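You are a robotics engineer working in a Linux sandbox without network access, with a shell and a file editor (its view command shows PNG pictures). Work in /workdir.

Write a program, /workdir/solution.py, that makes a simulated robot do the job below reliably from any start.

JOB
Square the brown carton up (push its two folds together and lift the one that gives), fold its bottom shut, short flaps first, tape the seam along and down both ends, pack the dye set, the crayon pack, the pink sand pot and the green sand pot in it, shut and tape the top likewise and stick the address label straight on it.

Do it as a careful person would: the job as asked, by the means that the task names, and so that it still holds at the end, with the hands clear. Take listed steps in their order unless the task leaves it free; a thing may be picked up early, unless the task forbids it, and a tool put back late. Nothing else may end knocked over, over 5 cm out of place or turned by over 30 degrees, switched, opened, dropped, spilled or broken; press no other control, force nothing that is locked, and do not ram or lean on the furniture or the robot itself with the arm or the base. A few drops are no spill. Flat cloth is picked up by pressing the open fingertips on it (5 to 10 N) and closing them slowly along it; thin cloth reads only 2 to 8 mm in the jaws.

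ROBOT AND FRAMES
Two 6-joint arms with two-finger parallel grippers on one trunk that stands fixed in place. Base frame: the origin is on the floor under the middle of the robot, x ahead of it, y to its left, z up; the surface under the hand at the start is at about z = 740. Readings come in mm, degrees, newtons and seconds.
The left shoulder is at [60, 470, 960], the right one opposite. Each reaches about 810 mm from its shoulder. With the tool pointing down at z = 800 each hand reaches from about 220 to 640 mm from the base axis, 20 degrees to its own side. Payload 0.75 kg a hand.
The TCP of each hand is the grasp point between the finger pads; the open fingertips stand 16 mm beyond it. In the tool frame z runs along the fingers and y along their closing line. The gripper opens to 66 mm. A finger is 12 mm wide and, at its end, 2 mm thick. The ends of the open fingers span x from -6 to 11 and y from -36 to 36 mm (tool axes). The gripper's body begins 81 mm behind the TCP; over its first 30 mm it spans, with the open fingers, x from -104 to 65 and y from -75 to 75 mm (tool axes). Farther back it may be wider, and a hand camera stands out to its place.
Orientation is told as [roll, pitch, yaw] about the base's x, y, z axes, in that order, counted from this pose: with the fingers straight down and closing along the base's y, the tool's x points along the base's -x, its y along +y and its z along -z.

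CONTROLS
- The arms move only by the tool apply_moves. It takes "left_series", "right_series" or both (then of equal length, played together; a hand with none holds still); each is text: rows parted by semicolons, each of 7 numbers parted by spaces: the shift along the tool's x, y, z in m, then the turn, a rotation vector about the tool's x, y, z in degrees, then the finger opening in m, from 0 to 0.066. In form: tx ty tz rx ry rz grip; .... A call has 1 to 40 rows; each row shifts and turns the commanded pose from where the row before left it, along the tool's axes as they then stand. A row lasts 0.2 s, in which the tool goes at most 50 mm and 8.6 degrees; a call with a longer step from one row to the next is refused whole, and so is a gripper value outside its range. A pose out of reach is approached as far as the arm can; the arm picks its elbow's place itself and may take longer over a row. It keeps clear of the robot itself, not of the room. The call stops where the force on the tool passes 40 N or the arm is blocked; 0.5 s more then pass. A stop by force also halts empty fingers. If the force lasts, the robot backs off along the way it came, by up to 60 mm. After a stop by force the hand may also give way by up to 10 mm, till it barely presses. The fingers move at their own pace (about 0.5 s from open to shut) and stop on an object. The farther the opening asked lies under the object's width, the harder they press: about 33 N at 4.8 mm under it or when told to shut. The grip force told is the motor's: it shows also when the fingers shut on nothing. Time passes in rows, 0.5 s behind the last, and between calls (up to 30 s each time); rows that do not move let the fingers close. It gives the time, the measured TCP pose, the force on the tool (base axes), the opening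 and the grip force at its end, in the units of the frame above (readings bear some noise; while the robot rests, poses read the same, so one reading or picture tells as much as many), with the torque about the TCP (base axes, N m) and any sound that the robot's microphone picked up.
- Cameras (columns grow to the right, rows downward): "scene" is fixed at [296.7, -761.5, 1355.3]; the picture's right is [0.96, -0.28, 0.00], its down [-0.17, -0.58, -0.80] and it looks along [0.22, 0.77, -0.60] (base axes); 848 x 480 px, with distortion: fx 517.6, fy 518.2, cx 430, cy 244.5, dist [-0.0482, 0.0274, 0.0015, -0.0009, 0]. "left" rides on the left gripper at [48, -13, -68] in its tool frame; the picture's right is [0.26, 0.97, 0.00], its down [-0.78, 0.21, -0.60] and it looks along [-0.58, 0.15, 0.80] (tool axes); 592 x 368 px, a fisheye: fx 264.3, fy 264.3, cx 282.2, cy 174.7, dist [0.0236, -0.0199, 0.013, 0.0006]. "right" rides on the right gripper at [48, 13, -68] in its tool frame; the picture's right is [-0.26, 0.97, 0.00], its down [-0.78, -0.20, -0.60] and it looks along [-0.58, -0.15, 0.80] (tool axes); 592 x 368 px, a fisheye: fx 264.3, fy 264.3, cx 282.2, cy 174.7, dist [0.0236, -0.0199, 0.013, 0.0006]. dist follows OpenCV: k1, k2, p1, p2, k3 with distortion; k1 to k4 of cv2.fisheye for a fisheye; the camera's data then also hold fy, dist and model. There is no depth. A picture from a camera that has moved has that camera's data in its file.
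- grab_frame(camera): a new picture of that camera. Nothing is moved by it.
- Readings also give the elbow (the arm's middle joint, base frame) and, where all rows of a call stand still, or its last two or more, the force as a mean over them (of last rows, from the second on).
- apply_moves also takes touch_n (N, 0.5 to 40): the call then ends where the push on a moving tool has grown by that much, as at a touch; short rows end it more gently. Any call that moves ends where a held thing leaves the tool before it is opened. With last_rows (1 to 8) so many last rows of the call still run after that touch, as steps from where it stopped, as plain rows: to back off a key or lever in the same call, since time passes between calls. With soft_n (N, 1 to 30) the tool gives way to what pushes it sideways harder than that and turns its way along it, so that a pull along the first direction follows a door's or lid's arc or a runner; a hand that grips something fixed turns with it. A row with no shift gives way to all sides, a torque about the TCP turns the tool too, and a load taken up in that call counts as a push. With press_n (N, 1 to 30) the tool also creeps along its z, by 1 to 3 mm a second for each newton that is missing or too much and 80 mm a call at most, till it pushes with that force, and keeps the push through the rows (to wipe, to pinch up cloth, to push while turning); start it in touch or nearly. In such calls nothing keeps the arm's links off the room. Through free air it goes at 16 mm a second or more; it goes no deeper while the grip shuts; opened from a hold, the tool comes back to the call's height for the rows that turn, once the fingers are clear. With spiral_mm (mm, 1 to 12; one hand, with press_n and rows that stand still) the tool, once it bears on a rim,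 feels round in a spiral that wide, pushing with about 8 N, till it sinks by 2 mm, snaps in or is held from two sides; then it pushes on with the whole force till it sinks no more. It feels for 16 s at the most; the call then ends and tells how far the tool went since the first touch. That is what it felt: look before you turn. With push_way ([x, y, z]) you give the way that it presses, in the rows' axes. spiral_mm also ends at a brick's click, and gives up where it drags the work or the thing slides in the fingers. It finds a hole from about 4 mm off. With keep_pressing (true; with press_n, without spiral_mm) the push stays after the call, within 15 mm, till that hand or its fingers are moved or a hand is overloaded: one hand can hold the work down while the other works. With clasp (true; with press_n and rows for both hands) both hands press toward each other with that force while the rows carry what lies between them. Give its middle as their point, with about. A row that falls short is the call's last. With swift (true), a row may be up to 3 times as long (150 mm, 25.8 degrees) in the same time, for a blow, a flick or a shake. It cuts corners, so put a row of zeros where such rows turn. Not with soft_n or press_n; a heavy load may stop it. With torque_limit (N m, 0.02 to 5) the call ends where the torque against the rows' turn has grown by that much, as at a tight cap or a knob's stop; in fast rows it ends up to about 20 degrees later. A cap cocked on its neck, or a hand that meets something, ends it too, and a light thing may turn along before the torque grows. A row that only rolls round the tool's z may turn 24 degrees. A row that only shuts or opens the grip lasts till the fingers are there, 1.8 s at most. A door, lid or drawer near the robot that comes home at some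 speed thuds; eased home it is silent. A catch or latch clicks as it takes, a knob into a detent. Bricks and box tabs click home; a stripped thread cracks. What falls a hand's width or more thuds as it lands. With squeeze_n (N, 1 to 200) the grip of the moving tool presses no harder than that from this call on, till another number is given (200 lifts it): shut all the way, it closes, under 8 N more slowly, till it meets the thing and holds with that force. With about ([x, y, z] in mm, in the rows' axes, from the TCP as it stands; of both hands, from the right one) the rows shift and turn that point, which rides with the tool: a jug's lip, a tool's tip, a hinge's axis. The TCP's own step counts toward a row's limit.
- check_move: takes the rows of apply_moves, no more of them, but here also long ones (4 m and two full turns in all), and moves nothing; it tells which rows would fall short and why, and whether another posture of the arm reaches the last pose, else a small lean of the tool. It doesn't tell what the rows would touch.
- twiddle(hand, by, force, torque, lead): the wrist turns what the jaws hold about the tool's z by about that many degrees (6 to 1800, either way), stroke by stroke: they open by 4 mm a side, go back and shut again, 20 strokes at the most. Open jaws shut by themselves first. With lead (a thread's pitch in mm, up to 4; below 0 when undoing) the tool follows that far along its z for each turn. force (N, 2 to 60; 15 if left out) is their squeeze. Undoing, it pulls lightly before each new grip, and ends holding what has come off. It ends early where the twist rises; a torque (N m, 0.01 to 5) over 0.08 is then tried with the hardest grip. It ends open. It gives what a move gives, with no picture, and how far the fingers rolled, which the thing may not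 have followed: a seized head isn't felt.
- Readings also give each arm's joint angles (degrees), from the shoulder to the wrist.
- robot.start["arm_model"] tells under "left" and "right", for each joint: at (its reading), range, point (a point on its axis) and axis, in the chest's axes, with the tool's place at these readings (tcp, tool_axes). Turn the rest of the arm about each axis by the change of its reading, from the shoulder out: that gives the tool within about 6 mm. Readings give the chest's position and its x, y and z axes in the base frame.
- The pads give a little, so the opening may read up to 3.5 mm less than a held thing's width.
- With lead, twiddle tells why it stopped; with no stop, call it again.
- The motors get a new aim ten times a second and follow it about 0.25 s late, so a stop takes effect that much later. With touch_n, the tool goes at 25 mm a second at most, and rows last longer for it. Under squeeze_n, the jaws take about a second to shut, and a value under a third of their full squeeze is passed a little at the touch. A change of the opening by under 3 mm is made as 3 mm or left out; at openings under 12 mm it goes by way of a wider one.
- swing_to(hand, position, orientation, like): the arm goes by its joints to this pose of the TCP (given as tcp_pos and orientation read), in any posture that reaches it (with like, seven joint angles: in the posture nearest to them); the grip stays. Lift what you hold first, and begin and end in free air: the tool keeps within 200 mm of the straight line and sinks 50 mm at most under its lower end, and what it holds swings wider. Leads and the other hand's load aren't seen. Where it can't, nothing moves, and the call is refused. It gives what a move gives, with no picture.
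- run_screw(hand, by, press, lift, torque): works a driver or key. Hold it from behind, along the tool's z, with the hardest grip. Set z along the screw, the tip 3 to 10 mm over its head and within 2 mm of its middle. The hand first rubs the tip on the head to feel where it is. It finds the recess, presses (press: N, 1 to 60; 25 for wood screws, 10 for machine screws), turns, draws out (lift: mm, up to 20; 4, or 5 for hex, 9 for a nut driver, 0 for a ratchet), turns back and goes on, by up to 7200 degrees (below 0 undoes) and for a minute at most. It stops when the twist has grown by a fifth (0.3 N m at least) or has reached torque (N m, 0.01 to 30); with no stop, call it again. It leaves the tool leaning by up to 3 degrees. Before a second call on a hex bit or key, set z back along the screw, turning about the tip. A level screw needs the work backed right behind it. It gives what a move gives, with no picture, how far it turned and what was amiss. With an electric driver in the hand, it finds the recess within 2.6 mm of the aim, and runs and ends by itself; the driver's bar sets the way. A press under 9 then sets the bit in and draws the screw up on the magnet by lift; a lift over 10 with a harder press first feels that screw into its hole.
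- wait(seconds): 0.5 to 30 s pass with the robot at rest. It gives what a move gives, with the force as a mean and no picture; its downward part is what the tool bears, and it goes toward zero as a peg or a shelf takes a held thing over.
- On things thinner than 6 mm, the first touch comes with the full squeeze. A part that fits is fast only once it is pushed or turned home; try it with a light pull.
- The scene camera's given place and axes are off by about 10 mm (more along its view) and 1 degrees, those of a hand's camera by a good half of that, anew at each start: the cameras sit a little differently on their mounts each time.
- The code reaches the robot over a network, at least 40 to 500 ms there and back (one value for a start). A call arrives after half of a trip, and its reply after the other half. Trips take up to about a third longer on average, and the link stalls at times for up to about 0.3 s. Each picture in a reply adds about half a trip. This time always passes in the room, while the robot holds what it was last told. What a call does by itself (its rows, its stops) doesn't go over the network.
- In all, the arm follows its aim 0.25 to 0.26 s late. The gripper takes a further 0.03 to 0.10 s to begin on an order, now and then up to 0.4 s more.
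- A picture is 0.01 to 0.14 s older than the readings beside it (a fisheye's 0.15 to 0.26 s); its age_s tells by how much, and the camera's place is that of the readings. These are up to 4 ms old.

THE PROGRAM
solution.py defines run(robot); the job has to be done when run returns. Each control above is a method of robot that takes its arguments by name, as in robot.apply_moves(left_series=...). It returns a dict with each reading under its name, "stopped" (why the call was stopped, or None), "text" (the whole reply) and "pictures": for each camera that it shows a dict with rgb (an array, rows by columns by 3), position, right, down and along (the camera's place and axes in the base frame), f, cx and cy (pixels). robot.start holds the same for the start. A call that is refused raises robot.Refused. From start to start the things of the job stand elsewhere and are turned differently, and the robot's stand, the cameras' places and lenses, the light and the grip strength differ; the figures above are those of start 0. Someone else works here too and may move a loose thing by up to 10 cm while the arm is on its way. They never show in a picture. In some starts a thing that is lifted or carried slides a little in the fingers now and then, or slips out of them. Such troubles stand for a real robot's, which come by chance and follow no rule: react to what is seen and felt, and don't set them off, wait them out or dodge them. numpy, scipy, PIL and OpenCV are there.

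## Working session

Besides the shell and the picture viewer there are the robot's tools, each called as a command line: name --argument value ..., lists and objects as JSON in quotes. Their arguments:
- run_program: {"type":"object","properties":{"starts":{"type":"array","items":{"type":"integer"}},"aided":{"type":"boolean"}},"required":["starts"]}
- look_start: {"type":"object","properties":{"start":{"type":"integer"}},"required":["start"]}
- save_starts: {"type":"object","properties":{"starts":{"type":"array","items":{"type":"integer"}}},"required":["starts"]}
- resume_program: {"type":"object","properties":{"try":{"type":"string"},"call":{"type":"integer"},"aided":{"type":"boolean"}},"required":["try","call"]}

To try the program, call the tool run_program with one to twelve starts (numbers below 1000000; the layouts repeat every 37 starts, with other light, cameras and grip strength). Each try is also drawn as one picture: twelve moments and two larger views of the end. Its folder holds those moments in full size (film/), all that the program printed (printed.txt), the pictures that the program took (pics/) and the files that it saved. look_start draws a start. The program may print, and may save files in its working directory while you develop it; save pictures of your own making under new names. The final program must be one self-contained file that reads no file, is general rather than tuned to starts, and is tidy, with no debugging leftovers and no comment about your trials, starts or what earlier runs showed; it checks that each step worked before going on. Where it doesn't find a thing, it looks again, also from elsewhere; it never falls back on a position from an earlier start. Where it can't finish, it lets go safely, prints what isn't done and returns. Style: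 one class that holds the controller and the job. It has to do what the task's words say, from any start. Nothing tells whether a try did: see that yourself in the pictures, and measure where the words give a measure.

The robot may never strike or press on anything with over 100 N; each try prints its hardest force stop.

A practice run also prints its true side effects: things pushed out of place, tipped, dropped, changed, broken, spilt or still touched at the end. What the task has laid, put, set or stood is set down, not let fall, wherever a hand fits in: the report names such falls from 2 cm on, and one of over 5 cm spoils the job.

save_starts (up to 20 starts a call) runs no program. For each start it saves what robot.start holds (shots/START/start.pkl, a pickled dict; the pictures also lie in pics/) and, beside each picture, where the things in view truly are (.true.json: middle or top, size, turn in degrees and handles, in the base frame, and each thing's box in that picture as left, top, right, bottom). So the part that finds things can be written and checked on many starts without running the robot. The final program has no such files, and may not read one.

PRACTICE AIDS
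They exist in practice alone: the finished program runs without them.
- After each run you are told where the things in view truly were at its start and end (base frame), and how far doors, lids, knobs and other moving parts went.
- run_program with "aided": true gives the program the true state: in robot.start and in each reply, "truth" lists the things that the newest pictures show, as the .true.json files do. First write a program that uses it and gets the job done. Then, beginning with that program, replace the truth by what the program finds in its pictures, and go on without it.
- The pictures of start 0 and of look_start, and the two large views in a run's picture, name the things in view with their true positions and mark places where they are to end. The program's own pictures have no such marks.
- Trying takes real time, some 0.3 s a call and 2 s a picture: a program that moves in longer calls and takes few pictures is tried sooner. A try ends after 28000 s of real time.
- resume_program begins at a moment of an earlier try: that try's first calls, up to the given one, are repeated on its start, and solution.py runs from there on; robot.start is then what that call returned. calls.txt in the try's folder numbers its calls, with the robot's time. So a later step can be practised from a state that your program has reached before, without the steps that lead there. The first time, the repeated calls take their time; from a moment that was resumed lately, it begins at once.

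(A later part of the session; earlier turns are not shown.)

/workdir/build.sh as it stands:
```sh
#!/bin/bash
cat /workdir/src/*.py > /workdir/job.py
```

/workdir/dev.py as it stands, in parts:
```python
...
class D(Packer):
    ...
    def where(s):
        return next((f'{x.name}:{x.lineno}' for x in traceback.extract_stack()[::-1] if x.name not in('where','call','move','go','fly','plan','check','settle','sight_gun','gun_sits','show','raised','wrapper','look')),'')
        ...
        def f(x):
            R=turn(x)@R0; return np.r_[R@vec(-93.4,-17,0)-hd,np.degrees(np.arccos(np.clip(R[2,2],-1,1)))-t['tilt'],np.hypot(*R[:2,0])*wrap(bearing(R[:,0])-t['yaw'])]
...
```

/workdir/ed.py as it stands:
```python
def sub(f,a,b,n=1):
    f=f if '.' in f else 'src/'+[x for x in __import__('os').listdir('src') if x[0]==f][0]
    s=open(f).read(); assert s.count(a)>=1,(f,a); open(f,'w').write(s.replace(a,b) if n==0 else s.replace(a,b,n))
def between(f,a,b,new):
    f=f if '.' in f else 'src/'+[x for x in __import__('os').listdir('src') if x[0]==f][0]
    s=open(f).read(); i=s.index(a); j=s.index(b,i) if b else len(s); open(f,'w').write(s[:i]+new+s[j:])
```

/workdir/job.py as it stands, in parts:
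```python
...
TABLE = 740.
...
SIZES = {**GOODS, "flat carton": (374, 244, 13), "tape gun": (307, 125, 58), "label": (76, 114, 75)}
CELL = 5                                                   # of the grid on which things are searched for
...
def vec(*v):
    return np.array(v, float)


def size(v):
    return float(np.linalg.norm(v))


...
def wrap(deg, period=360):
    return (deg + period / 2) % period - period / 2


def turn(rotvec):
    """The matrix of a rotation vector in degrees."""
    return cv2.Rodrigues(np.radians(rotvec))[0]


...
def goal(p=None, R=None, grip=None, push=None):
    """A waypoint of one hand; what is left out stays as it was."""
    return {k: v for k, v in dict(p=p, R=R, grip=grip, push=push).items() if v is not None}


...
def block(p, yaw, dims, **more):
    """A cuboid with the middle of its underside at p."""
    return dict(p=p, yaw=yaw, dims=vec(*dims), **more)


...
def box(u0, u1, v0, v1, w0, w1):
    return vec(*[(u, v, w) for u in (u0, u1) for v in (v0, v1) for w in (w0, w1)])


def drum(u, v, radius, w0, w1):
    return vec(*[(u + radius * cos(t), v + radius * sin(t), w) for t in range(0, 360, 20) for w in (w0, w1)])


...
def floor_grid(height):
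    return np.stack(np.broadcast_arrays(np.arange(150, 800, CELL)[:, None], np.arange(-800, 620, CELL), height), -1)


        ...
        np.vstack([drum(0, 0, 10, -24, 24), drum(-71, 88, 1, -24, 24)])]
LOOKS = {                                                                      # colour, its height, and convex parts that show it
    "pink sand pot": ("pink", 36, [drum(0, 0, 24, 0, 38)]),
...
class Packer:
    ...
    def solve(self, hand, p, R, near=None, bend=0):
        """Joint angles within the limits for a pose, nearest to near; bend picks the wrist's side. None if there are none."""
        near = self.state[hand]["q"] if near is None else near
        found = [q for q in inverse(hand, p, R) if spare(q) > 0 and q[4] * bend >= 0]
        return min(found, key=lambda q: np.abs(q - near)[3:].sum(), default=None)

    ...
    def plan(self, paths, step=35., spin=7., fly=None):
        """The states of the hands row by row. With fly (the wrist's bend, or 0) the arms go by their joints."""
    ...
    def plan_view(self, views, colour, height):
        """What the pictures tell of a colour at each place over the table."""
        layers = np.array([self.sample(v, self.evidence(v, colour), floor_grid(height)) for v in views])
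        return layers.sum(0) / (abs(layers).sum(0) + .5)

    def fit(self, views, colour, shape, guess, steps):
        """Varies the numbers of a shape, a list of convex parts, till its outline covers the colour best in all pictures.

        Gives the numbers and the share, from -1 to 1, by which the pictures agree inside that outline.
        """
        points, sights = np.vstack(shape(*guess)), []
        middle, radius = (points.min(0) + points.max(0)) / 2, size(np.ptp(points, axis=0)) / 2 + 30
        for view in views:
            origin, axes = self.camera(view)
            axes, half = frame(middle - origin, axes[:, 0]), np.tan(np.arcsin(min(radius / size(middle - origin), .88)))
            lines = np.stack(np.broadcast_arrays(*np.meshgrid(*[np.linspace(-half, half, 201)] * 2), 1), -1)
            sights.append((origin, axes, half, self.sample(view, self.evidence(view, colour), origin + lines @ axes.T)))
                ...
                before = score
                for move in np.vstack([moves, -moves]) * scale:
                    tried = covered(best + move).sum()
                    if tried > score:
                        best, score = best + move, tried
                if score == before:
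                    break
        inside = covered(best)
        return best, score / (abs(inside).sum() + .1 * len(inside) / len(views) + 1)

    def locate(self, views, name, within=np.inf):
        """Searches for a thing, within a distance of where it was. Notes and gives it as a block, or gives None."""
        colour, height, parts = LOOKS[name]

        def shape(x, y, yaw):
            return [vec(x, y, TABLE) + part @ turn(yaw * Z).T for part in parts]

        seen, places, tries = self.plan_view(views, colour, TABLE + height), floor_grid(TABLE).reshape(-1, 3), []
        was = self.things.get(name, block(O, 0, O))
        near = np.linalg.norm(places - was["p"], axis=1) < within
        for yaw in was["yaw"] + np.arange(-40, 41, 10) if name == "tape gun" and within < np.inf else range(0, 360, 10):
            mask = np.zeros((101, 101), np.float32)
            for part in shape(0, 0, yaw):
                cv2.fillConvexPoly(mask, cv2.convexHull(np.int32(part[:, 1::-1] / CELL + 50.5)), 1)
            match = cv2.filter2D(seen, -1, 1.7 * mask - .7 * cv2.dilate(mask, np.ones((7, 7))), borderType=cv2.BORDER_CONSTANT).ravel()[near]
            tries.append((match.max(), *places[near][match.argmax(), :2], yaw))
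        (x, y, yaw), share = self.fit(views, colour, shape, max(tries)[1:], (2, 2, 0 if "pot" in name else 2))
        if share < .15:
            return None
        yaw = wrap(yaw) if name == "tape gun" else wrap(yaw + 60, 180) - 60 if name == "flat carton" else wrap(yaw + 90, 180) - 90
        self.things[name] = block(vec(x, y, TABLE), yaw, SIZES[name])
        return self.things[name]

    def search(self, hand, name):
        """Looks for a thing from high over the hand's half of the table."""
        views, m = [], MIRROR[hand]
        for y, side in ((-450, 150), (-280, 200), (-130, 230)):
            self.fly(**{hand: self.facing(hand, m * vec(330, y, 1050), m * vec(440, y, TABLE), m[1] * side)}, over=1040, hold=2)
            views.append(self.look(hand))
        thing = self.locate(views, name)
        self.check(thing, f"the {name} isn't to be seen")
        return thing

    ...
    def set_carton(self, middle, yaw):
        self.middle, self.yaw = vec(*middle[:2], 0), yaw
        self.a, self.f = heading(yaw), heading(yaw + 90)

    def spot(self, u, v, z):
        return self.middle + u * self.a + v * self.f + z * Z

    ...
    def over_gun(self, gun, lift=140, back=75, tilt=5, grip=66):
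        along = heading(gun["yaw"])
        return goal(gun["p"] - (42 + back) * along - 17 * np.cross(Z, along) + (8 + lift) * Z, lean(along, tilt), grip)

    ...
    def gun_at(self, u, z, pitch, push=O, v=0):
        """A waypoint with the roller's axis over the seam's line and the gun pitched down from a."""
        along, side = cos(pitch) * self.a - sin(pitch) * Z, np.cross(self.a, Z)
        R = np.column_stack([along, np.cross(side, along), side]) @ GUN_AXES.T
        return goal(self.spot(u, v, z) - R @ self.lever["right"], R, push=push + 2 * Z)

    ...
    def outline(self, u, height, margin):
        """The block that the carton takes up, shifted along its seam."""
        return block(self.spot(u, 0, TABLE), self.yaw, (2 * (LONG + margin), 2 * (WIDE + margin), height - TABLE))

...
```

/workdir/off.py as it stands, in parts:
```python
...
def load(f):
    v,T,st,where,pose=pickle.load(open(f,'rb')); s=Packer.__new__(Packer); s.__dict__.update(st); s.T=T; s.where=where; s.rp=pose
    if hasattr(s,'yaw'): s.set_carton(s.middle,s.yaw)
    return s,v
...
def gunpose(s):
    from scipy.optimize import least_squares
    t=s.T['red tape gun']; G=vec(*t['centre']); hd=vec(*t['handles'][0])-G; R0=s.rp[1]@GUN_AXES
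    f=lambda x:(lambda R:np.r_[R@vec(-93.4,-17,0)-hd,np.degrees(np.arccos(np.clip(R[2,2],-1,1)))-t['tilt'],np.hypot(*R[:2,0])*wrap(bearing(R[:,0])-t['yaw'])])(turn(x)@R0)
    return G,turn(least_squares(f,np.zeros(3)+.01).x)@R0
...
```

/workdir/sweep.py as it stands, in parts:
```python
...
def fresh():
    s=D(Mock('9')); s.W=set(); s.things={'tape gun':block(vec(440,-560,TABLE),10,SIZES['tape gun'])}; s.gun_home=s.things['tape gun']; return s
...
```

View /workdir/v/a.png

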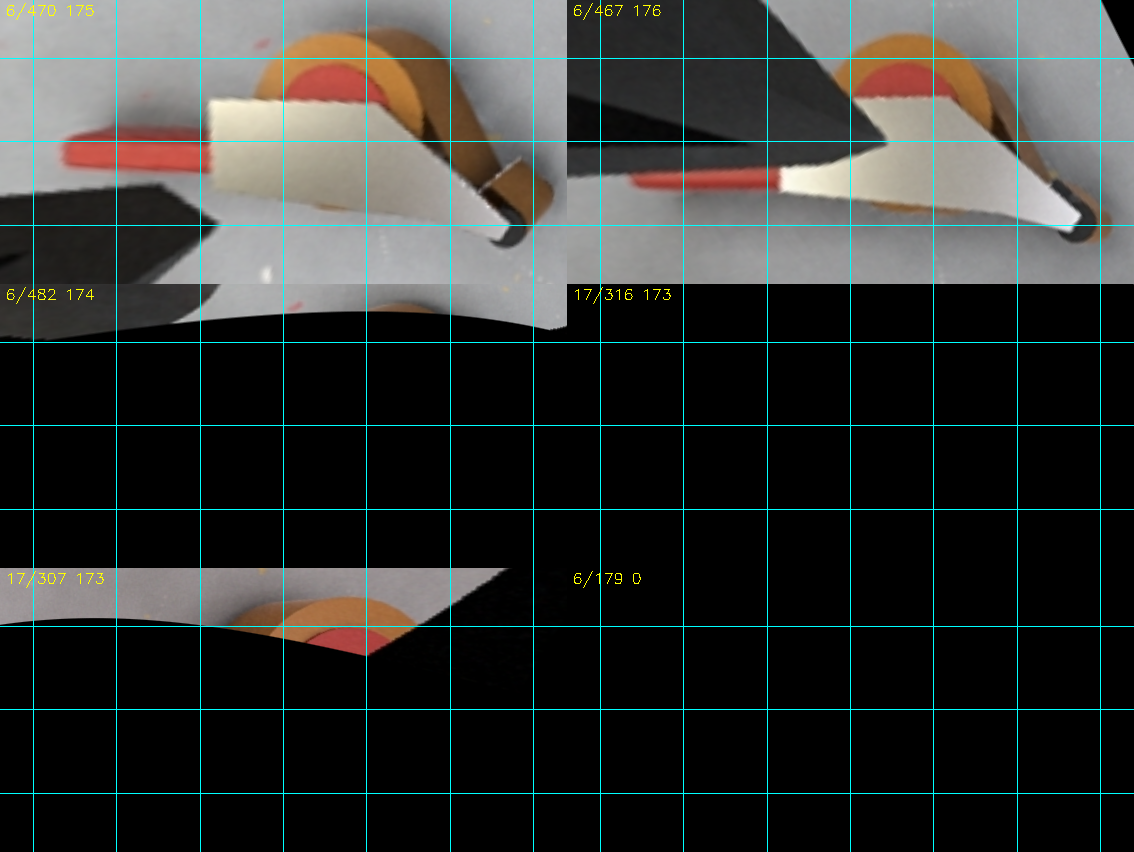

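```bash
cd /workdir && export OMP_NUM_THREADS=1 && cp -r src src_083 && cat > t.py <<'E'
from ed import *
between('b','LOOKS = {','DECK =','''GUN = [drum(32.5, 8.5, 50.5, -24, 23), box(-153, -20, -26, -7.5, -15, 15),     # roll, handle and loose tape, from its middle
       np.vstack([drum(70, 38, 1, -24, 21), drum(141, -50, 10, -24, 21)])]
GUN_BACK = [np.maximum(GUN[0], (-99, 26, -99)), np.minimum(GUN[1], (-44, 99, 99)), GUN[2]]     # what its plate leaves to be seen
LIES = {0: (0, 29), -90: (-20.5, 49), 90: (-7, 45), 180: (0, 28)}              # its pitch and height, by how it is rolled
LOOKS = {                                                                      # colour, its height, and convex parts that show it
    "pink sand pot": ("pink", 36, {0: [drum(0, 0, 24, 0, 38)]}),
    "green sand pot": ("green", 36, {0: [drum(0, 0, 24, 0, 38)]}),
    "dye set": ("purple", 30, {0: [box(-50, 50, -25, 25, 0, 32)]}),
    "crayon pack": ("orange", 20, {0: [box(-46, 46, -26, 26, 0, 22)]}),
    "flat carton": ("brown", 10, {0: [box(-187, 187, -122, 122, 2, 10)]}),
    "tape gun": ("red or orange", 46, {roll: [part @ turn(-roll * X) @ turn(-pitch * Y) + height * Z
                                              for part in (GUN_BACK if roll == 180 else GUN)] for roll, (pitch, height) in LIES.items()}),
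    "label": ("white", 75, {0: [box(-38, 38, -57, 57, 75, 75)]})}
''')
sub('f','''        Gives the numbers and the share, from -1 to 1, by which the pictures agree inside that outline.''',
'''        Gives the numbers and the share, from -1 to 1, by which the pictures agree inside that outline.''')
between('f','    def locate(','    def search(','''    def locate(self, views, name, within=np.inf):
        """Searches for a thing in every way that it may lie, within a distance of where it was. Notes and gives it, or gives None."""
        colour, height, lies = LOOKS[name]
        seen, places, found = self.plan_view(views, colour, TABLE + height), floor_grid(TABLE).reshape(-1, 3), []
        near = np.linalg.norm(places - self.things.get(name, block(O, 0, O))["p"], axis=1) < within
        if name == "tape gun" and self.gun_home:
            near &= np.linalg.norm((places - self.middle)[:, :2], axis=1) > 135
        for roll, parts in lies.items():
            def shape(x, y, yaw):
                return [vec(x, y, TABLE) + part @ turn(yaw * Z).T for part in parts]

            tries = []
            for yaw in range(0, 360, 10):
                mask = np.zeros((101, 101), np.float32)
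                for part in shape(0, 0, yaw):
                    cv2.fillConvexPoly(mask, cv2.convexHull(np.int32(part[:, 1::-1] / CELL + 50.5)), 1)
                mask = 1.7 * mask - .7 * cv2.dilate(mask, np.ones((7, 7)))
                match = cv2.filter2D(seen, -1, mask, borderType=cv2.BORDER_CONSTANT).ravel()[near]
                tries.append((match.max(), *places[near][match.argmax(), :2], yaw))
            numbers, share, area = self.fit(views, colour, shape, max(tries)[1:], (2, 2, 0 if "pot" in name else 2))
            found.append((area, share, *numbers, roll))
        self.found = found
        _, share, x, y, yaw, roll = max(found)
        if share < .15:
            return None
        yaw = wrap(yaw) if name == "tape gun" else wrap(yaw + 60, 180) - 60 if name == "flat carton" else wrap(yaw + 90, 180) - 90
        self.things[name] = block(vec(x, y, TABLE), yaw, SIZES[name], roll=roll)
        return self.things[name]

''')
sub('f','''        return best, score / (abs(inside).sum() + .1 * len(inside) / len(views) + 1)''','''        return best, score / (abs(inside).sum() + .1 * len(inside) / len(views) + 1), score * radius ** 2''')
E
python3 t.py; bash build.sh; cat > t.py <<'E'
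from off import *
from multiprocessing import Pool
def one(fs):
    L=[load(f'runs/083_start{fs[0]}/{k}_right.pkl') for k in fs[1:]]; s=L[-1][0]; s.gun_home=1; t=s.T['red tape gun']; t0=time.time()
    b=s.locate([v for _,v in L],'tape gun',130 if len(L)==1 else np.inf)
    return f"{fs} T {t['centre'][:2]} {t['yaw']} {t['tilt']} -> {b and (b['p'][:2],round(b['yaw']),b['roll'])} "+' '.join('%d:%.0f/%.2f'%(f[-1],f[0]/1e6,f[1]) for f in s.found)
J=[]
for st in (3,4,6,9,17,11):
    F=sorted(glob.glob(f'runs/083_start{st}/*_right.pkl')); W=[(f[-13:-10],load(f)) for f in F]; cur=[]
    for k,(s,v) in W:
        if int(k)<165: continue
        if s.where.startswith('search'):
            cur.append(k)
            if len(cur)==3: J.append((st,*cur)); cur=[]
        elif s.where.startswith('hover') and size(s.rp[0]-s.things['tape gun']['p'])<260 and s.rp[0][1]<-250: J.append((st,k))
for o in Pool(2).map(one,J): print(o.replace("'",'').replace('array',''))
E
time python3 t.py
```

```text
(3, 193) T [444.0, -646.0] 10.0 0 -> (([ 485., -583.]), -56, 180) 0:45/0.70 -90:5/0.14 90:15/0.46 180:57/0.60
(3, 248) T [438.0, -647.0] 9.0 0 -> (([ 476.5, -591.5]), -54, 180) 0:40/0.69 -90:5/0.13 90:15/0.50 180:58/0.62
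(3, 300) T [444.0, -670.0] -15.0 0 -> (([ 442., -671.]), -14, 0) 0:43/0.70 -90:4/0.11 90:14/0.47 180:11/0.25
(3, 303) T [444.0, -670.0] -15.0 0 -> (([ 443., -679.]), -18, 0) 0:32/0.51 -90:0/0.01 90:10/0.35 180:17/0.33
(3, 466) T [451.0, -641.0] 10.0 0 -> (([ 448., -644.]), 10, 0) 0:49/0.70 -90:4/0.09 90:13/0.43 180:10/0.23
(3, 494) T [365.0, -380.0] 76.0 90 -> None 0:-1/-0.25 -90:-0/-0.07 90:0/0.00 180:-6/-0.66
(3, 497, 500, 503) T [365.0, -380.0] 76.0 90 -> (([ 365., -383.]), 75, -90) 0:94/0.30 -90:141/0.74 90:83/0.35 180:44/0.24
(3, 506) T [365.0, -380.0] 76.0 90 -> (([ 422., -365.]), -142, 180) 0:18/0.31 -90:28/0.68 90:27/0.71 180:41/0.60
(3, 509) T [365.0, -380.0] 76.0 90 -> (([ 420., -364.]), -141, 180) 0:27/0.37 -90:22/0.55 90:27/0.71 180:44/0.59
(3, 527) T [369.0, -375.0] 73.0 90 -> (([ 373., -379.]), 70, 90) 0:18/0.31 -90:23/0.57 90:29/0.70 180:28/0.54
(3, 546) T [379.0, -370.0] 73.0 90 -> (([ 435.5, -394. ]), -150, 180) 0:24/0.36 -90:23/0.59 90:31/0.73 180:33/0.57
(3, 564) T [385.0, -365.0] 71.0 90 -> (([ 383.5, -369. ]), 70, 90) 0:20/0.29 -90:23/0.59 90:30/0.71 180:29/0.54
(3, 583) T [395.0, -358.0] 67.0 90 -> (([ 455.5, -348. ]), -150, 180) 0:27/0.36 -90:18/0.46 90:36/0.75 180:47/0.58
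(3, 586) T [395.0, -358.0] 67.0 90 -> (([ 455., -349.]), -150, 180) 0:22/0.33 -90:25/0.63 90:25/0.70 180:40/0.58
(4, 198) T [444.0, -596.0] 10.0 0 -> (([ 442. , -594.5]), 10, 0) 0:51/0.67 -90:5/0.16 90:12/0.44 180:39/0.52
(4, 227) T [528.0, -585.0] 9.0 0 -> (([ 529., -581.]), 10, 0) 0:84/0.86 -90:10/0.18 90:28/0.53 180:17/0.30
(4, 230) T [528.0, -585.0] 9.0 0 -> (([ 528., -582.]), 10, 0) 0:47/0.68 -90:4/0.10 90:13/0.49 180:37/0.51
(4, 281) T [440.0, -599.0] 10.0 0 -> (([ 442.5, -596. ]), 10, 0) 0:48/0.69 -90:4/0.11 90:13/0.48 180:36/0.50
(4, 443) T [439.0, -598.0] 10.0 0 -> (([ 438., -596.]), 10, 0) 0:53/0.69 -90:4/0.11 90:13/0.48 180:38/0.50
(4, 497) T [438.0, -599.0] 10.0 0 -> (([ 438., -596.]), 11, 0) 0:48/0.70 -90:4/0.12 90:14/0.52 180:38/0.51
(4, 530) T [443.0, -595.0] 10.0 0 -> (([ 440.5, -592.5]), 10, 0) 0:50/0.68 -90:4/0.12 90:13/0.47 180:35/0.49
(4, 563) T [446.0, -594.0] 9.0 0 -> (([ 444., -591.]), 10, 0) 0:48/0.68 -90:4/0.12 90:13/0.47 180:39/0.52
(6, 193) T [494.0, -546.0] 10.0 0 -> (([ 503., -545.]), 10, 0) 0:52/0.74 -90:4/0.12 90:12/0.38 180:44/0.56
(6, 222) T [563.0, -535.0] 9.0 0 -> (([ 572., -532.]), 10, 0) 0:69/0.83 -90:11/0.20 90:22/0.47 180:21/0.42
(6, 225) T [563.0, -535.0] 9.0 0 -> (([ 573., -532.]), 10, 0) 0:56/0.75 -90:2/0.06 90:13/0.42 180:36/0.56
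(6, 276) T [492.0, -546.0] 12.0 0 -> (([ 500.5, -545.5]), 12, 0) 0:55/0.72 -90:3/0.07 90:12/0.38 180:47/0.55
(6, 436) T [494.0, -543.0] 11.0 0 -> (([ 503., -543.]), 10, 0) 0:48/0.72 -90:5/0.13 90:12/0.40 180:9/0.18
(6, 464) T [501.0, -406.0] 167.0 174 -> None 0:-0/-0.02 -90:-3/-0.15 90:2/0.12 180:-8/-0.50
(6, 467, 470, 473) T [502.0, -410.0] 166.0 176 -> (([ 506.5, -407. ]), 168, 180) 0:-97/-0.26 -90:-12/-0.05 90:4/0.02 180:100/0.49
(6, 489) T [503.0, -421.0] 165.0 176 -> None 0:-2/-0.05 -90:-2/-0.15 90:3/0.15 180:-7/-0.25
(6, 492, 495, 498) T [503.0, -426.0] 164.0 176 -> (([ 509. , -423.5]), 166, 180) 0:-95/-0.25 -90:-12/-0.05 90:2/0.01 180:105/0.52
(6, 513) T [504.0, -437.0] 163.0 176 -> None 0:-4/-0.14 -90:-3/-0.21 90:1/0.06 180:-6/-0.19
(6, 516, 519, 522) T [504.0, -442.0] 162.0 176 -> (([ 510.5, -440.5]), 164, 180) 0:-104/-0.28 -90:-17/-0.08 90:-9/-0.04 180:97/0.51
(6, 538) T [504.0, -454.0] 160.0 176 -> None 0:-4/-0.13 -90:-10/-0.38 90:0/0.01 180:-12/-0.25
(6, 541, 544, 547) T [504.0, -458.0] 160.0 176 -> (([ 511.5, -459. ]), 161, 180) 0:-101/-0.27 -90:-15/-0.07 90:-16/-0.06 180:96/0.50
(6, 563) T [504.0, -471.0] 158.0 176 -> None 0:-0/-0.01 -90:-1/-0.11 90:-8/-0.24 180:-27/-0.44
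(6, 566, 569, 572) T [502.0, -477.0] 158.0 174 -> (([ 510. , -475.5]), 159, 180) 0:-96/-0.26 -90:-9/-0.04 90:-12/-0.05 180:99/0.49
(9, 168) T [444.0, -496.0] 10.0 0 -> (([ 452., -497.]), 10, 0) 0:49/0.68 -90:6/0.21 90:9/0.31 180:40/0.53
(9, 191) T [433.0, -504.0] 7.0 0 -> (([ 439., -502.]), 10, 0) 0:47/0.66 -90:4/0.10 90:12/0.45 180:43/0.58
(9, 243) T [440.0, -494.0] 11.0 0 -> (([ 447., -497.]), 10, 0) 0:58/0.71 -90:7/0.22 90:10/0.37 180:43/0.53
(9, 404) T [440.0, -497.0] 10.0 0 -> (([ 446.5, -498. ]), 10, 0) 0:52/0.69 -90:7/0.22 90:10/0.34 180:39/0.51
(9, 433) T [391.0, -386.0] 97.0 90 -> (([ 410.5, -381. ]), 80, 0) 0:49/0.77 -90:37/0.81 90:38/0.66 180:3/0.17
(9, 436) T [391.0, -386.0] 97.0 90 -> (([ 446.5, -355.5]), -122, 180) 0:20/0.32 -90:23/0.74 90:40/0.76 180:43/0.58
(9, 439) T [391.0, -386.0] 97.0 90 -> (([ 389.5, -371. ]), -81, 90) 0:21/0.31 -90:22/0.74 90:58/0.44 180:38/0.57
(9, 442) T [391.0, -386.0] 97.0 90 -> (([ 390., -335.]), -84, 90) 0:32/0.45 -90:22/0.75 90:47/0.55 180:43/0.60
(9, 461) T [401.0, -382.0] 96.0 90 -> (([ 408. , -384.5]), 94, 90) 0:22/0.33 -90:21/0.72 90:42/0.75 180:41/0.58
(9, 464) T [401.0, -382.0] 96.0 90 -> (([ 411. , -383.5]), 92, 90) 0:37/0.55 -90:22/0.73 90:40/0.73 180:31/0.55
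(9, 483) T [405.0, -379.0] 91.0 90 -> (([ 457.5, -352. ]), -126, 180) 0:23/0.35 -90:21/0.74 90:41/0.76 180:43/0.55
(9, 486) T [405.0, -379.0] 91.0 90 -> (([ 411.5, -380. ]), 90, 90) 0:34/0.53 -90:21/0.75 90:44/0.76 180:30/0.54
(9, 489) T [405.0, -379.0] 91.0 90 -> (([ 411. , -380.5]), 90, 90) 0:23/0.34 -90:21/0.74 90:43/0.76 180:42/0.55
(9, 510) T [412.0, -373.0] 89.0 90 -> (([ 418. , -373.5]), 88, 90) 0:26/0.34 -90:22/0.74 90:40/0.75 180:3/0.07
(9, 528) T [424.0, -368.0] 88.0 90 -> (([ 432., -370.]), 86, 90) 0:27/0.37 -90:21/0.70 90:40/0.74 180:4/0.09
(17, 201) T [444.0, -546.0] 10.0 0 -> (([ 450., -545.]), 10, 0) 0:50/0.69 -90:2/0.06 90:11/0.39 180:39/0.53
(17, 224) T [431.0, -567.0] 9.0 0 -> (([ 438. , -565.5]), 10, 0) 0:48/0.73 -90:4/0.11 90:15/0.47 180:4/0.08
(17, 227) T [431.0, -567.0] 9.0 0 -> (([ 437.5, -565. ]), 10, 0) 0:52/0.71 -90:3/0.07 90:12/0.41 180:40/0.53
(17, 278) T [448.0, -548.0] 9.0 0 -> (([ 454.5, -545. ]), 10, 0) 0:52/0.70 -90:4/0.11 90:11/0.37 180:39/0.52
(17, 307) T [246.0, -421.0] 89.0 173 -> None 0:-0/-0.04 -90:0/0.00 90:0/0.00 180:-16/-0.83
(17, 310, 313, 316) T [246.0, -421.0] 89.0 173 -> (([428., 199.]), -77, 90) 0:-5/-0.12 -90:8/0.18 90:13/0.30 180:-109/-0.77
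(11, 205) T [394.0, -596.0] 10.0 0 -> (([ 404. , -596.5]), 10, 0) 0:42/0.65 -90:4/0.12 90:12/0.37 180:38/0.51
(11, 253) T [390.0, -597.0] 10.0 0 -> (([ 399. , -597.5]), 10, 0) 0:40/0.65 -90:4/0.10 90:13/0.47 180:38/0.51
(11, 414) T [398.0, -597.0] 10.0 0 -> (([ 406., -597.]), 10, 0) 0:42/0.65 -90:2/0.06 90:12/0.39 180:39/0.54
(11, 464) T [396.0, -593.0] 10.0 0 -> (([ 394. , -593.5]), 10, 0) 0:42/0.60 -90:4/0.12 90:13/0.46 180:37/0.52
(11, 502) T [389.0, -599.0] 10.0 0 -> (([ 397., -599.]), 10, 0) 0:45/0.66 -90:4/0.10 90:14/0.47 180:39/0.50
real	0m13.790s
user	0m26.676s
sys	0m0.136s
```

```bash
cd /workdir && for s in 3 4 6 9 17; do echo == $s; grep -E "thud" runs/083_start$s/log.txt | cut -c1-110 | head -4; done; ./lg2 083_start11 204 236 135
```

```text
== 3
[472|968] tape_half:1024 r 424,-343,977 e -1,33,37 g0 F4 stopped in row 14 (left hand): the force on the tool 
== 4
== 6
[440|1102] tape_half:1022 r 455,-231,1029 e 11,-15,-2 g26 F6 stopped in row 40 (left hand): the force on the t
== 9
== 17
[285|714] tape_half:1024 r 435,-358,1059 e -38,22,45 g0 F1 stopped in row 18 (right hand): the held thing left
[204|454] hover:701 r 286,-629,886 e -1,0,-2 g66 F1  
   SEEN tape gun [ 402.  -600.     8.5] err [ 8.  -4.  -1.5] 0.62
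[206|457] take_gun:946 r 363,-622,747 e -0,1,-1 g46 F4  
[207|459] take_gun:948 r 363,-623,747 e -0,0,-1 g22 F6  
[208|462] take_gun:951 r 363,-624,918 e 0,-1,0 g22 F9  roller 597,126,-1 RO 176,-28,23 
[209|471] tape_half:1022 r 397,-267,1106 e -0,2,0 g22 F9  roller 145,-2,25 RO 181,-32,28 
[210|472] tape_half:1022 r 397,-267,1106 e -0,2,0 g22 F8  roller 147,-2,25 RO 182,-30,28 
   LEVER [179.5 -33.   21. ] 0.75  roller 147,-2,25 RO 182,-30,28
[212|479] tape_half:1024 r 416,-420,1014 e -1,1,-0 g22 F7  roller 201,-2,42 RO 183,-30,27 
[213|482] tape_half:1026 l 343,35,917 e 3,3,1 g65 F24 r 409,-359,919 e -0,0,-1 g22 F3  roller 134,-1,-31 RO 183,-32,28 
[214|483] dab:1005 r 409,-351,919 e 1,-2,-2 g22 F11  roller 126,3,-31 RO 182,-32,26 rip
[215|486] tape_half:1030 l 343,35,917 e 2,4,1 g65 F24 r 409,-367,1004 e -1,-1,-1 g22 F8  roller 150,-2,27 RO 183,-31,27  | 345,-48,864 
[216|491] tape_half:1031 r 396,-250,1121 e 0,-2,-1 g22 F8  roller 130,1,40 RO 181,-32,25 
[217|493] tape_half:1033 r 391,-222,1102 e -1,0,0 g22 F2  roller 101,-1,22 RO 181,-30,25 
[218|494] dab:1005 r 392,-221,1095 e -1,1,1 g22 F1  roller 99,-1,14 RO 181,-31,26 
[219|495] dab:1005 r 393,-222,1092 e 0,0,1 g22 F3  roller 99,-0,12 RO 181,-33,27 rip
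[220|497] tape_half:1038 r 393,-193,1093 e 1,-2,2 g22 F4  roller 72,5,12 RO 181,-31,25 rip
[221|498] tape_half:1038 r 392,-195,1073 e -0,-2,2 g22 F6  roller 43,3,12 RO 180,-32,26 rip
[222|500] tape_half:1038 r 390,-166,1072 e 2,-2,0 g22 F5  roller 11,3,11 RO 181,-33,28 rip
[223|502] tape_half:1038 r 386,-136,1071 e 2,-1,-0 g22 F6  roller -19,3,11 RO 180,-33,28 rip
[224|504] tape_half:1045 r 383,-137,1105 e 1,-0,-1 g22 F8  roller -18,-1,44 RO 181,-33,28 
[225|506] tape_half:1046 r 394,-214,1022 e 2,-1,7 g22 F5  roller -9,-3,64 RO 182,-32,32  | 346,-48,864 y-83 t90 bbf90 fbf90 lbf92 lw87 
[226|509] tape_half:1047 r 418,-422,1030 e 1,1,-2 g22 F7  roller 202,-2,69 RO 182,-33,29 snap | 345,-48,864 y-83 t90 bbf90 fbf90 lbf92 
[227|518] put_gun:971 r 370,-606,959 e 2,0,2 g22 F7  roller 521,133,56 RO 176,-28,25 
[228|521] put_gun:971 r 400,-619,942 e 1,-1,1 g22 F7  roller 593,162,51 RO 176,-28,23 
[229|523] put_gun:972 r 368,-623,791 e 0,-1,0 g22 F3  roller 594,130,-97 RO 177,-28,25 
[230|525] set_down:432 r 357,-621,748 e -2,2,-3 g22 F1  roller 592,120,-145 RO 177,-29,22 
[231|526] leave_gun:981 r 358,-622,749 e -2,2,-2 g46 F1  roller 593,122,-145 RO 177,-27,22  | 344,-48,864 y-83 t90 bbf90 fbf90 lbf92 lw
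[232|529] leave_gun:983 r 362,-624,962 e 2,-1,2 g46 F3  
[233|530] lay_strip:1084 l 343,32,976 e 3,-0,1 g66 F3   | 344,-45,864 y-82 t90 bbf90 fbf90 lbf92 lw87 rbf94
[234|531] look_at:711 l 343,31,981 e 3,-1,5 g66 F7 r 361,-623,975 e 1,0,1 g46 F3  
[235|535] look_at:711 l 300,142,1013 e -0,-0,-0 g66 F7 r 301,-239,1014 e 1,-2,0 g66 F4  
   CARTON bottom guess [350.  -47.5 -83. ] seen [350. -44. -83.   0.] err [ 6.5  1.  -1. ] share 0.88 344,-45,864 y-82 t90 bbf90 fbf90 
```

```bash
cd /workdir && export OMP_NUM_THREADS=1 && cat sweep.py | head -40; cat > t.py <<'E'
from sweep import *
GP=np.vstack(GUN+[box(-42,135,-58,24,-29,-29)[:6]])-vec(-39,-17,-20)
def run(hx,hy,mid,rim,lift,sz,su,verbose=0):
    s=fresh(); s.set_carton(vec(*mid),SEAM); gun=block(vec(hx,hy,TABLE),10,SIZES['tape gun']); h='right'
    g=s.over_gun(gun,0,0,28,0); s.state[h].update(g,q=s.solve(h,g['p'],g['R'],vec(0,0,0,0,0,0),1)); s.lever[h]=GUN_AXES@ROLLER
    def flat(u,z,yaw):
        R=turn(yaw*Z)@GUN_AXES.T; return goal(s.spot(u,0,z)-R@s.lever[h],R)
    out=[]
    for name,g,b in (('lift',goal(g['p']+lift*Z,turn(10*Z)@GUN_AXES.T),0),('stage',flat(su,sz,SEAM+180),-1),('up',s.gun_at(185,rim+28,152),-1)):
        S=s.plan({h:[g]},25,5,b)[h]; P=[st['p']+GP@(st['R']@GUN_AXES).T for st in S]; s.state[h]=S[-1]
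        cart=s.outline(0,rim+20,0); tilt=max(np.degrees(np.arccos((st['R']@GUN_AXES)[2,2])) for st in S)
        out.append(f"{name} n{len(S)} q{np.round(S[-1]['q']).astype(int)} low {min(p[:,2].min() for p in P)-TABLE:.0f} gap {min(gap(p,[cart]) for p in P):.0f} tilt {tilt:.0f} deck {min(gap(st['p']+np.vstack([BODY,WRIST])@st['R'].T,[DECK]) for st in S):.0f}")
    print(hx,hy,mid,rim,'\n   '+'\n   '.join(out))
for a in ((394,-596,(350,-45),913.75),(494,-446,(380,-5),839.5),(544,-646,(410,20),839.5)): run(*a,60,TABLE+90,200)
E
python3 t.py
```

```text
import sys,os; sys.path.insert(0,'/workdir')
from dry import *
from dev import *
from multiprocessing import Pool
import io,contextlib
def fresh():
    s=D(Mock('9')); s.W=set(); s.things={'tape gun':block(vec(440,-560,TABLE),10,SIZES['tape gun'])}; s.gun_home=s.things['tape gun']; return s
def tr(s,f):
    e=io.StringIO()
    try:
        with contextlib.redirect_stderr(e): f()
    except RuntimeError as x:
        import traceback; s.W.add('FAIL@'+[x.name for x in traceback.extract_tb(x.__traceback__) if x.name not in('move','go','fly','plan','arc','line','route','<dictcomp>')][-1]+str(x)[3:9])
    if e.getvalue(): s.W.add('AIM')
def station(a):
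    x,y,yaw=a; W=set()
    for side in('bottom','top'):
        for st in ('shut','tape'):
            s=fresh(); s.set_carton(vec(x,y),yaw); s.station=s.middle
            tr(s,lambda:getattr(s,st)(side)); W|={side[0]+':'+w for w in s.W}
    s=fresh(); s.set_carton(vec(x,y),yaw); tr(s,lambda:s.turn_over(s.middle)); W|=s.W
    return a,W
def flat(a):
    x,y,yaw=a; s=fresh(); s.set_carton(vec(x,y,0)-75*heading(yaw),yaw); tr(s,s.square_up); tr(s,lambda:s.find_carton('lying',45))
    tr(s,lambda:s.stand_up(45,vec(378,-5,0)+120*heading(-82),-82)); tr(s,lambda:s.find_carton('standing',45)); tr(s,lambda:s.lock_square(120))
    return a,s.W
if __name__=='__main__':
    R=Pool(2).map(eval(sys.argv[2]),eval(sys.argv[1])); common=set.intersection(*[w for _,w in R]); print('ALL',sorted(common))
    for a,W in R: print(a,'; '.join(sorted(W-common)).replace('HANDS NEAR','HN').replace('left','l').replace('right','r').replace('STRETCHED','STR').replace('find_carton','fc').replace('tape_half','th').replace('spin_carton','spin'))
394 -596 (350, -45) 913.75 
   lift n3 q[ -46    9  144   83   30 -131] low 1 gap 378 tilt 6 deck 62
   stage n61 q[ -14   20  123 -140  -60   40] low 19 gap 76 tilt 42 deck -0
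   up n26 q[-18 -12 145 -81 -57 -65] low 50 gap 62 tilt 90 deck 134
494 -446 (380, -5) 839.5 
   lift n3 q[  -5   12  139  126   11 -138] low 1 gap 280 tilt 6 deck 160
   stage n57 q[  -7   23  118 -137  -59   46] low 7 gap 76 tilt 38 deck 29
   up n26 q[ -6   7 145 -58 -57 -89] low 7 gap 62 tilt 90 deck 107
544 -646 (410, 20) 839.5 
   lift n3 q[-35  26 112  63  29 -98] low 1 gap 505 tilt 6 deck 209
   stage n47 q[  -3   26  111 -137  -59   51] low 24 gap 76 tilt 31 deck 68
   up n25 q[  0  11 139 -53 -53 -88] low 7 gap 62 tilt 90 deck 131
```

```bash
cd /workdir && export OMP_NUM_THREADS=1 && grep -h "LEVER" runs/083_start*/log.txt | sed 's/   LEVER //; s/roller //; s/-33\. *//' | tr -s ' ' | paste - - | cut -c1-130; cat > t.py <<'E'
from sweep import *
GP=np.vstack(GUN+[box(-42,135,-58,24,-29,-29)[:6]])-vec(-39,-17,-20)
def run(hx,hy,mid,rim,lift,sz,su,verbose=0):
    s=fresh(); s.set_carton(vec(*mid),SEAM); gun=block(vec(hx,hy,TABLE),10,SIZES['tape gun']); h='right'
    g=s.over_gun(gun,0,0,28,0); s.state[h].update(g,q=s.solve(h,g['p'],g['R'],vec(0,0,0,0,0,0),-1)); s.lever[h]=GUN_AXES@ROLLER
    def flat(u,z,yaw):
        R=turn(yaw*Z)@GUN_AXES.T; return goal(s.spot(u,0,z)-R@s.lever[h],R)
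    out=[f"q0 {np.round(s.state[h]['q']).astype(int)}"]
    for name,g,b in (('lift',goal(g['p']+lift*Z,turn(10*Z)@GUN_AXES.T),0),('stage',flat(su,sz,SEAM+180),-1),('up',s.gun_at(185,rim+28,152),-1)):
        S=s.plan({h:[g]},25,5,b)[h]; P=[st['p']+GP@(st['R']@GUN_AXES).T for st in S]; s.state[h]=S[-1]
        cart=s.outline(0,rim+20,0); tilt=max(np.degrees(np.arccos((st['R']@GUN_AXES)[2,2])) for st in S)
        out.append(f"{name} n{len(S)} q{np.round(S[-1]['q']).astype(int)} low {min(p[:,2].min() for p in P)-TABLE:.0f} gap {min(gap(p,[cart]) for p in P):.0f} tilt {tilt:.0f} deck {min(gap(st['p']+np.vstack([BODY,WRIST])@st['R'].T,[DECK]) for st in S):.0f}")
    print(hx,hy,mid,rim,'\n   '.join(out))
for a in ((394,-596,(350,-45),913.75),(494,-446,(380,-5),839.5),(544,-646,(410,20),839.5),(544,-446,(380,-5),913.75)): run(*a,55,TABLE+90,200)
E
python3 t.py
```

```text
[179.5 21. ] 0.75 147,-2,25 RO 182,-30,28	[179.5 16.5] 0.79 148,1,26 RO 181,-31,21
[175.5 30. ] 0.73 148,-14,28 RO 177,-30,38	[175. 26.5] 0.86 149,-3,30 RO 176,-30,31
[179.5 26. ] 0.75 149,-10,24 RO 180,-32,30	[179.5 27.5] 0.77 146,-15,28 RO 179,-35,33
[179. 29.5] 0.78 145,-18,26 RO 181,-34,25	[178. 22.5] 0.79 145,-6,26 RO 180,-35,17
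[180. 29.] 0.69 143,-11,25 RO 183,-39,28	[180. 33.5] 0.75 142,-21,22 RO 183,-39,29
[181. 20.] 0.82 144,-1,23 RO 182,-35,21	[181.5 17.5] 0.82 145,2,24 RO 183,-35,16
[189. 20.] 0.75 145,-7,17 RO 190,-35,20	[181. 20.5] 0.79 146,-5,22 RO 183,-35,20
[175. 28.5] 0.82 153,-13,29 RO 176,-31,30	[176. 33.] 0.82 151,-15,27 RO 177,-31,36
[176. 33.] 0.82 153,-17,26 RO 178,-31,36	[176. 32.5] 0.83 152,-15,29 RO 176,-33,37
[177. 28.] 0.70 150,-16,24 RO 179,-31,28	[177. 30.] 0.72 145,-17,24 RO 180,-30,31
[177. 31.5] 0.72 150,-18,22 RO 180,-31,32	[175.5 31.5] 0.74 148,-7,22 RO 179,-29,30
[178.5 11. ] 0.80 148,6,25 RO 180,-27,4	[180.5 18.5] 0.73 147,0,21 RO 182,-28,12
[178.5 19. ] 0.77 148,-5,26 RO 180,-28,14	[182.5 18.5] 0.74 146,4,21 RO 185,-28,12
[181. 13.5] 0.78 149,5,23 RO 183,-28,7	[176.5 25.5] 0.84 147,-4,25 RO 179,-28,21
[179.5 27. ] 0.81 147,-1,26 RO 180,-30,28	[178.5 27. ] 0.77 148,-7,23 RO 179,-30,28
[182.5 6. ] 0.77 147,12,21 RO 183,-31,6	[172. 19.] 0.79 147,-6,29 RO 175,-36,14
[176.5 20.5] 0.78 145,-3,26 RO 180,-37,15	[176.5 21.5] 0.82 146,-1,28 RO 178,-34,25
[181. 19.5] 0.79 147,-3,25 RO 182,-34,24	[181. 20.] 0.75 147,-1,23 RO 182,-33,25
394 -596 (350, -45) 913.75 q0 [-41  20 141 -92 -21  45]
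   lift n3 q[-46  10 144 -95 -30  46] low -1 gap 378 tilt 6 deck 61
   stage n31 q[ -14   20  123 -140  -60   40] low 49 gap 76 tilt 8 deck 26
   up n26 q[-18 -12 145 -81 -57 -65] low 50 gap 62 tilt 90 deck 134
494 -446 (380, -5) 839.5 q0 [ -3  23 133 -64  -7  52]
   lift n3 q[ -5  13 139 -50 -12  37] low -1 gap 280 tilt 6 deck 159
   stage n30 q[  -7   23  118 -137  -59   46] low 46 gap 76 tilt 7 deck 88
   up n26 q[ -6   7 145 -58 -57 -89] low 7 gap 62 tilt 90 deck 107
544 -646 (410, 20) 839.5 q0 [ -32   35  106 -132  -25   96]
   lift n3 q[ -35   27  112 -116  -28   81] low -1 gap 505 tilt 6 deck 208
   stage n26 q[  -3   26  111 -137  -59   51] low 54 gap 76 tilt 5 deck 141
   up n25 q[  0  11 139 -53 -53 -88] low 7 gap 62 tilt 90 deck 131
544 -446 (380, -5) 913.75 q0 [  -3   28  121 -118   -7  107]
   lift n5 q[ -4  19 128 -73  -9  62] low -12 gap 290 tilt 7 deck 208
   stage n28 q[  -7   23  118 -137  -59   46] low 54 gap 76 tilt 4 deck 113
   up n23 q[ -6  -8 141 -71 -49 -67] low 49 gap 62 tilt 90 deck 162
```

```bash
cd /workdir && grep -B1 -A2 -n "out of reach" runs/08[0-3]_start*/log.txt | cut -c1-200 | head -30; grep -h -m3 "out of reach" runs/083_start*/calls.txt | cut -c1-300 | head; ls runs/083_start3 | grep -v pkl
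```

```text
runs/081_start7/log.txt-181-[203|464] find_carton:679 l 350,126,991 e 20,-68,-23 g66 F6 r 380,-367,993 e 50,-181,-21 g66 F5  
runs/081_start7/log.txt:182:FAIL RuntimeError('an arm was stopped: right hand out of reach, approached as far as the arm can') ['job:3', 'go_on:87', '<lambda>:1309', 'tape:1004', 'find_carton:101']
--
runs/083_start11/log.txt-469-[489|1148] put_gun:971 r 356,-572,935 e -22,41,-11 g22 F7  roller 439,64,102 RO 172,-29,32  | 346,-52,790 y-78 t90 bbf90 btf90 fbf90 ftf90 lbf90 ltf91 lw87 rbf90 rtf94
runs/083_start11/log.txt:470:TROUBLE 489 right hand out of reach, approached as far as the arm can ['put_gun:971']
runs/083_start11/log.txt-471-[491|1149] put_gun:971 r 357,-573,938 e 2,-1,1 g22 F9  roller 442,66,104 RO 172,-30,31 
runs/083_start11/log.txt-472-[493|1155] put_gun:971 r 404,-618,943 e 0,-1,2 g22 F6  roller 603,108,133 RO 170,-29,29 
--
runs/083_start3/log.txt-202-[218|435] tape_half:1046 r 435,-134,1062 e -1,25,46 g22 F8  roller -11,6,52 RO 183,-36,19 
runs/083_start3/log.txt:203:TROUBLE 218 right hand out of reach, approached as far as the arm can ['lay_strip:1082', 'tape_half:1046']
runs/083_start3/log.txt-204-[220|436] put_gun:971 r 434,-135,1066 e -1,-1,4 g22 F6  roller -11,4,58 RO 183,-36,20 
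runs/083_start3/log.txt-205-[222|445] put_gun:971 r 438,-669,942 e -0,-2,1 g22 F2  roller 711,88,50 RO 186,-31,22 snap
--
runs/083_start4/log.txt-479-[504|1086] tape_half:1024 r 391,-308,1025 e -39,116,85 g22 F7  roller 159,2,27 RO 183,-28,9 
runs/083_start4/log.txt:480:TROUBLE 504 right hand out of reach, approached as far as the arm can ['lay_strip:1082', 'tape_half:1024']
runs/083_start4/log.txt-481-[506|1087] put_gun:971 r 390,-309,1028 e -1,-1,2 g22 F6  roller 158,6,31 RO 183,-30,6 
runs/083_start4/log.txt-482-[508|1096] put_gun:971 r 440,-614,1027 e 0,-1,1 g22 F8  roller 599,174,202 RO 187,-34,14 
calls.txt
film
film.png
log.txt
pics
printed.txt
solution.py
```

```bash
cd /workdir && grep -n "TROUBLE" runs/083_start12/log.txt | head -3 | cut -c1-150; grep -B7 -m1 "TROUBLE" runs/083_start12/log.txt | cut -c1-150; echo; grep -E "lock_square|TROUBLE|CARTON standing" runs/083_start20/log.txt | cut -c1-175 | head -24; echo; grep -E "fold_long" runs/083_start20/log.txt | cut -c1-175 | sed -n 5,14p
```

```text
37:TROUBLE 51 stopped in row 5 (left hand): the held thing left the tool; the commanded pose is now the measured o ['carry:1169']
54:TROUBLE 71 stopped in row 5 (left hand): the held thing left the tool; the commanded pose is now the measured o ['carry:1169']
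138:TROUBLE 154 the fingers aren't on the table beside the folds ['open_up:1448', 'square_up:774']
PARKED dye set [276.  -33.5] [515. 333.]
[46|85] hover:701 l 517,333,952 e 2,-0,2 g62 F4 r 399,-331,997 e -1,-1,-3 g66 F2  
[47|91] hover:701 l 304,102,824 e 0,0,-0 g66 F3 r 399,-331,997 e -1,-1,-3 g66 F1  
   SEEN green sand pot [306. 103. -10.] err [-1.  2.  0.] 0.44
[49|93] carry:1165 l 306,104,758 e 0,1,-1 g66 F2  
[50|95] carry:1168 l 306,104,757 e 0,1,-2 g48 F6  
[51|97] carry:1169 l 306,103,819 e -0,-0,0 g0 F2 stopped in row 5 (left hand): the held thing left the tool; the commanded pose is now the measured on
TROUBLE 51 stopped in row 5 (left hand): the held thing left the tool; the commanded pose is now the measured o ['carry:1169']

   CARTON standing guess [ 396.7 -128.8  -82. ] seen [ 408.2 -127.3  -78.8   47. ] err [-2.2  3.   1.2] share 0.88 420,-78,864 y-80 t90 bbf-4 lw48
[100|192] lock_square:861 l 359,113,1085 e 1,0,-1 g66 F6  
[101|194] lock_square:861 l 378,137,1011 e 1,0,-0 g36 F3  
[102|196] lock_square:862 l 380,132,966 e 3,1,-1 g36 F4  
[103|199] lock_square:863 l 385,113,968 e 5,2,1 g36 F8 r 455,-16,958 e -4,3,-0 g2 F12   | 378,8,864 y-79 t90 lbf9 lw73
[104|203] lock_square:865 l 401,52,930 e 13,-2,31 g36 F27 r 458,-16,958 e -1,3,-1 g2 F3   | 382,-13,864 y-80 t90 lbf73 lw88
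[105|208] lock_square:866  
[106|210] lock_square:868 l 382,115,968 e 2,-1,-1 g36 F7 r 457,-16,958 e -2,3,-1 g2 F10   | 380,-8,864 y-81 t90 lbf47 lw85
[107|214] lock_square:865 l 402,52,935 e 14,-2,36 g36 F29 r 455,-13,958 e -3,6,-1 g2 F6   | 380,-6,864 y-81 t90 btf6 lbf71 lw87
[108|219] lock_square:866   | 380,-6,864 y-82 t90 btf6 lbf72 lw87
[109|221] lock_square:868 l 381,115,968 e 1,-1,-1 g36 F8 r 456,-13,957 e -3,6,-1 g2 F11   | 379,-4,864 y-81 t90 btf5 lbf47 lw85
[110|225] lock_square:865 l 389,53,897 e 1,-1,-2 g36 F5 r 447,-6,959 e -12,13,-0 g2 F7   | 372,0,864 y-81 t90 lbf107 lw87
[111|230] lock_square:866   | 372,0,864 y-81 t90 lbf108 lw87
[112|232] lock_square:868 l 381,116,967 e 2,-0,-1 g36 F7 r 454,-12,958 e -4,7,-1 g2 F9   | 378,-4,864 y-82 t90 lbf75 lw87
TROUBLE 112 the walls don't come square ['lock_square:871']
   CARTON standing guess [380. -10. -82.] seen [377.   -4.5 -81.5  85.5] err [-2.   4.2  0.5] share 0.73 378,-4,864 y-82 t90 lbf75 lw87
[127|256] lock_square:861 l 343,231,1086 e 2,-0,0 g66 F4   | 400,-129,866 y-82 t89 lbf74 lw87
[128|258] lock_square:861 l 378,137,1011 e 2,0,-0 g36 F3   | 400,-130,866 y-82 t89 lbf74 lw87
[129|259] lock_square:862 l 380,132,966 e 3,1,-1 g36 F3  
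[130|263] lock_square:863 l 381,108,968 e 1,-4,1 g36 F5 r 451,-13,957 e -7,6,-2 g2 F11   | 376,-6,864 y-81 t90 lbf74 lw87
[131|267] lock_square:865 l 391,52,903 e 3,-1,3 g36 F6 r 451,-11,957 e -8,8,-2 g2 F6   | 376,-4,864 y-81 t90 lbf104 lw87
[132|272] lock_square:866   | 376,-4,864 y-81 t90 lbf106 lw87
[133|274] lock_square:868 l 387,87,1017 e 4,-0,1 g36 F4 r 456,-16,956 e -2,3,-3 g2 F3   | 380,-8,864 y-82 t90 lbf78 lw87
TROUBLE 176 stopped in row 6 (right hand): the force on the tool passed its limit at 40 N (the readings are from ['fold_long:906']

[168|361] fold_long:894 l 401,70,918 e 2,-3,4 g0 F11   | 386,-4,864 y-81 t90 bbf90 lbf97 lw87 rbf95
[169|364] fold_long:897 l 404,69,915 e -2,-6,1 g0 F21   | 387,-4,864 y-81 t90 bbf90 lbf96 lw87 rbf95
[172|368] fold_long:900 r 273,-11,965 e 2,-1,-1 g0 F4  
[173|372] fold_long:901 l 421,81,914 e 16,6,-0 g0 F19 r 333,9,920 e -15,8,6 g0 F19   | 417,6,862 y-72 t91 bbf90 fbf25 ftf-8 lbf95 lw87 rbf95
[174|372] fold_long:903 r 333,10,921 e -14,9,6 g0 F22   | 417,6,862 y-72 t91 bbf90 fbf26 ftf-8 lbf95 lw87 rbf95
[175|379] fold_long:904  
[176|381] fold_long:906 r 328,-13,924 e 89,77,-140 g0 F5 stopped in row 6 (right hand): the force on the tool passed its limit at 40 N (the readings are from after the stop); 
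TROUBLE 176 stopped in row 6 (right hand): the force on the tool passed its limit at 40 N (the readings are from ['fold_long:906']
TROUBLE 195 a long flap isn't in the fingers ['fold_long:889', 'pinch:829']
TROUBLE 208 a long flap isn't in the fingers ['fold_long:889', 'pinch:829']
```

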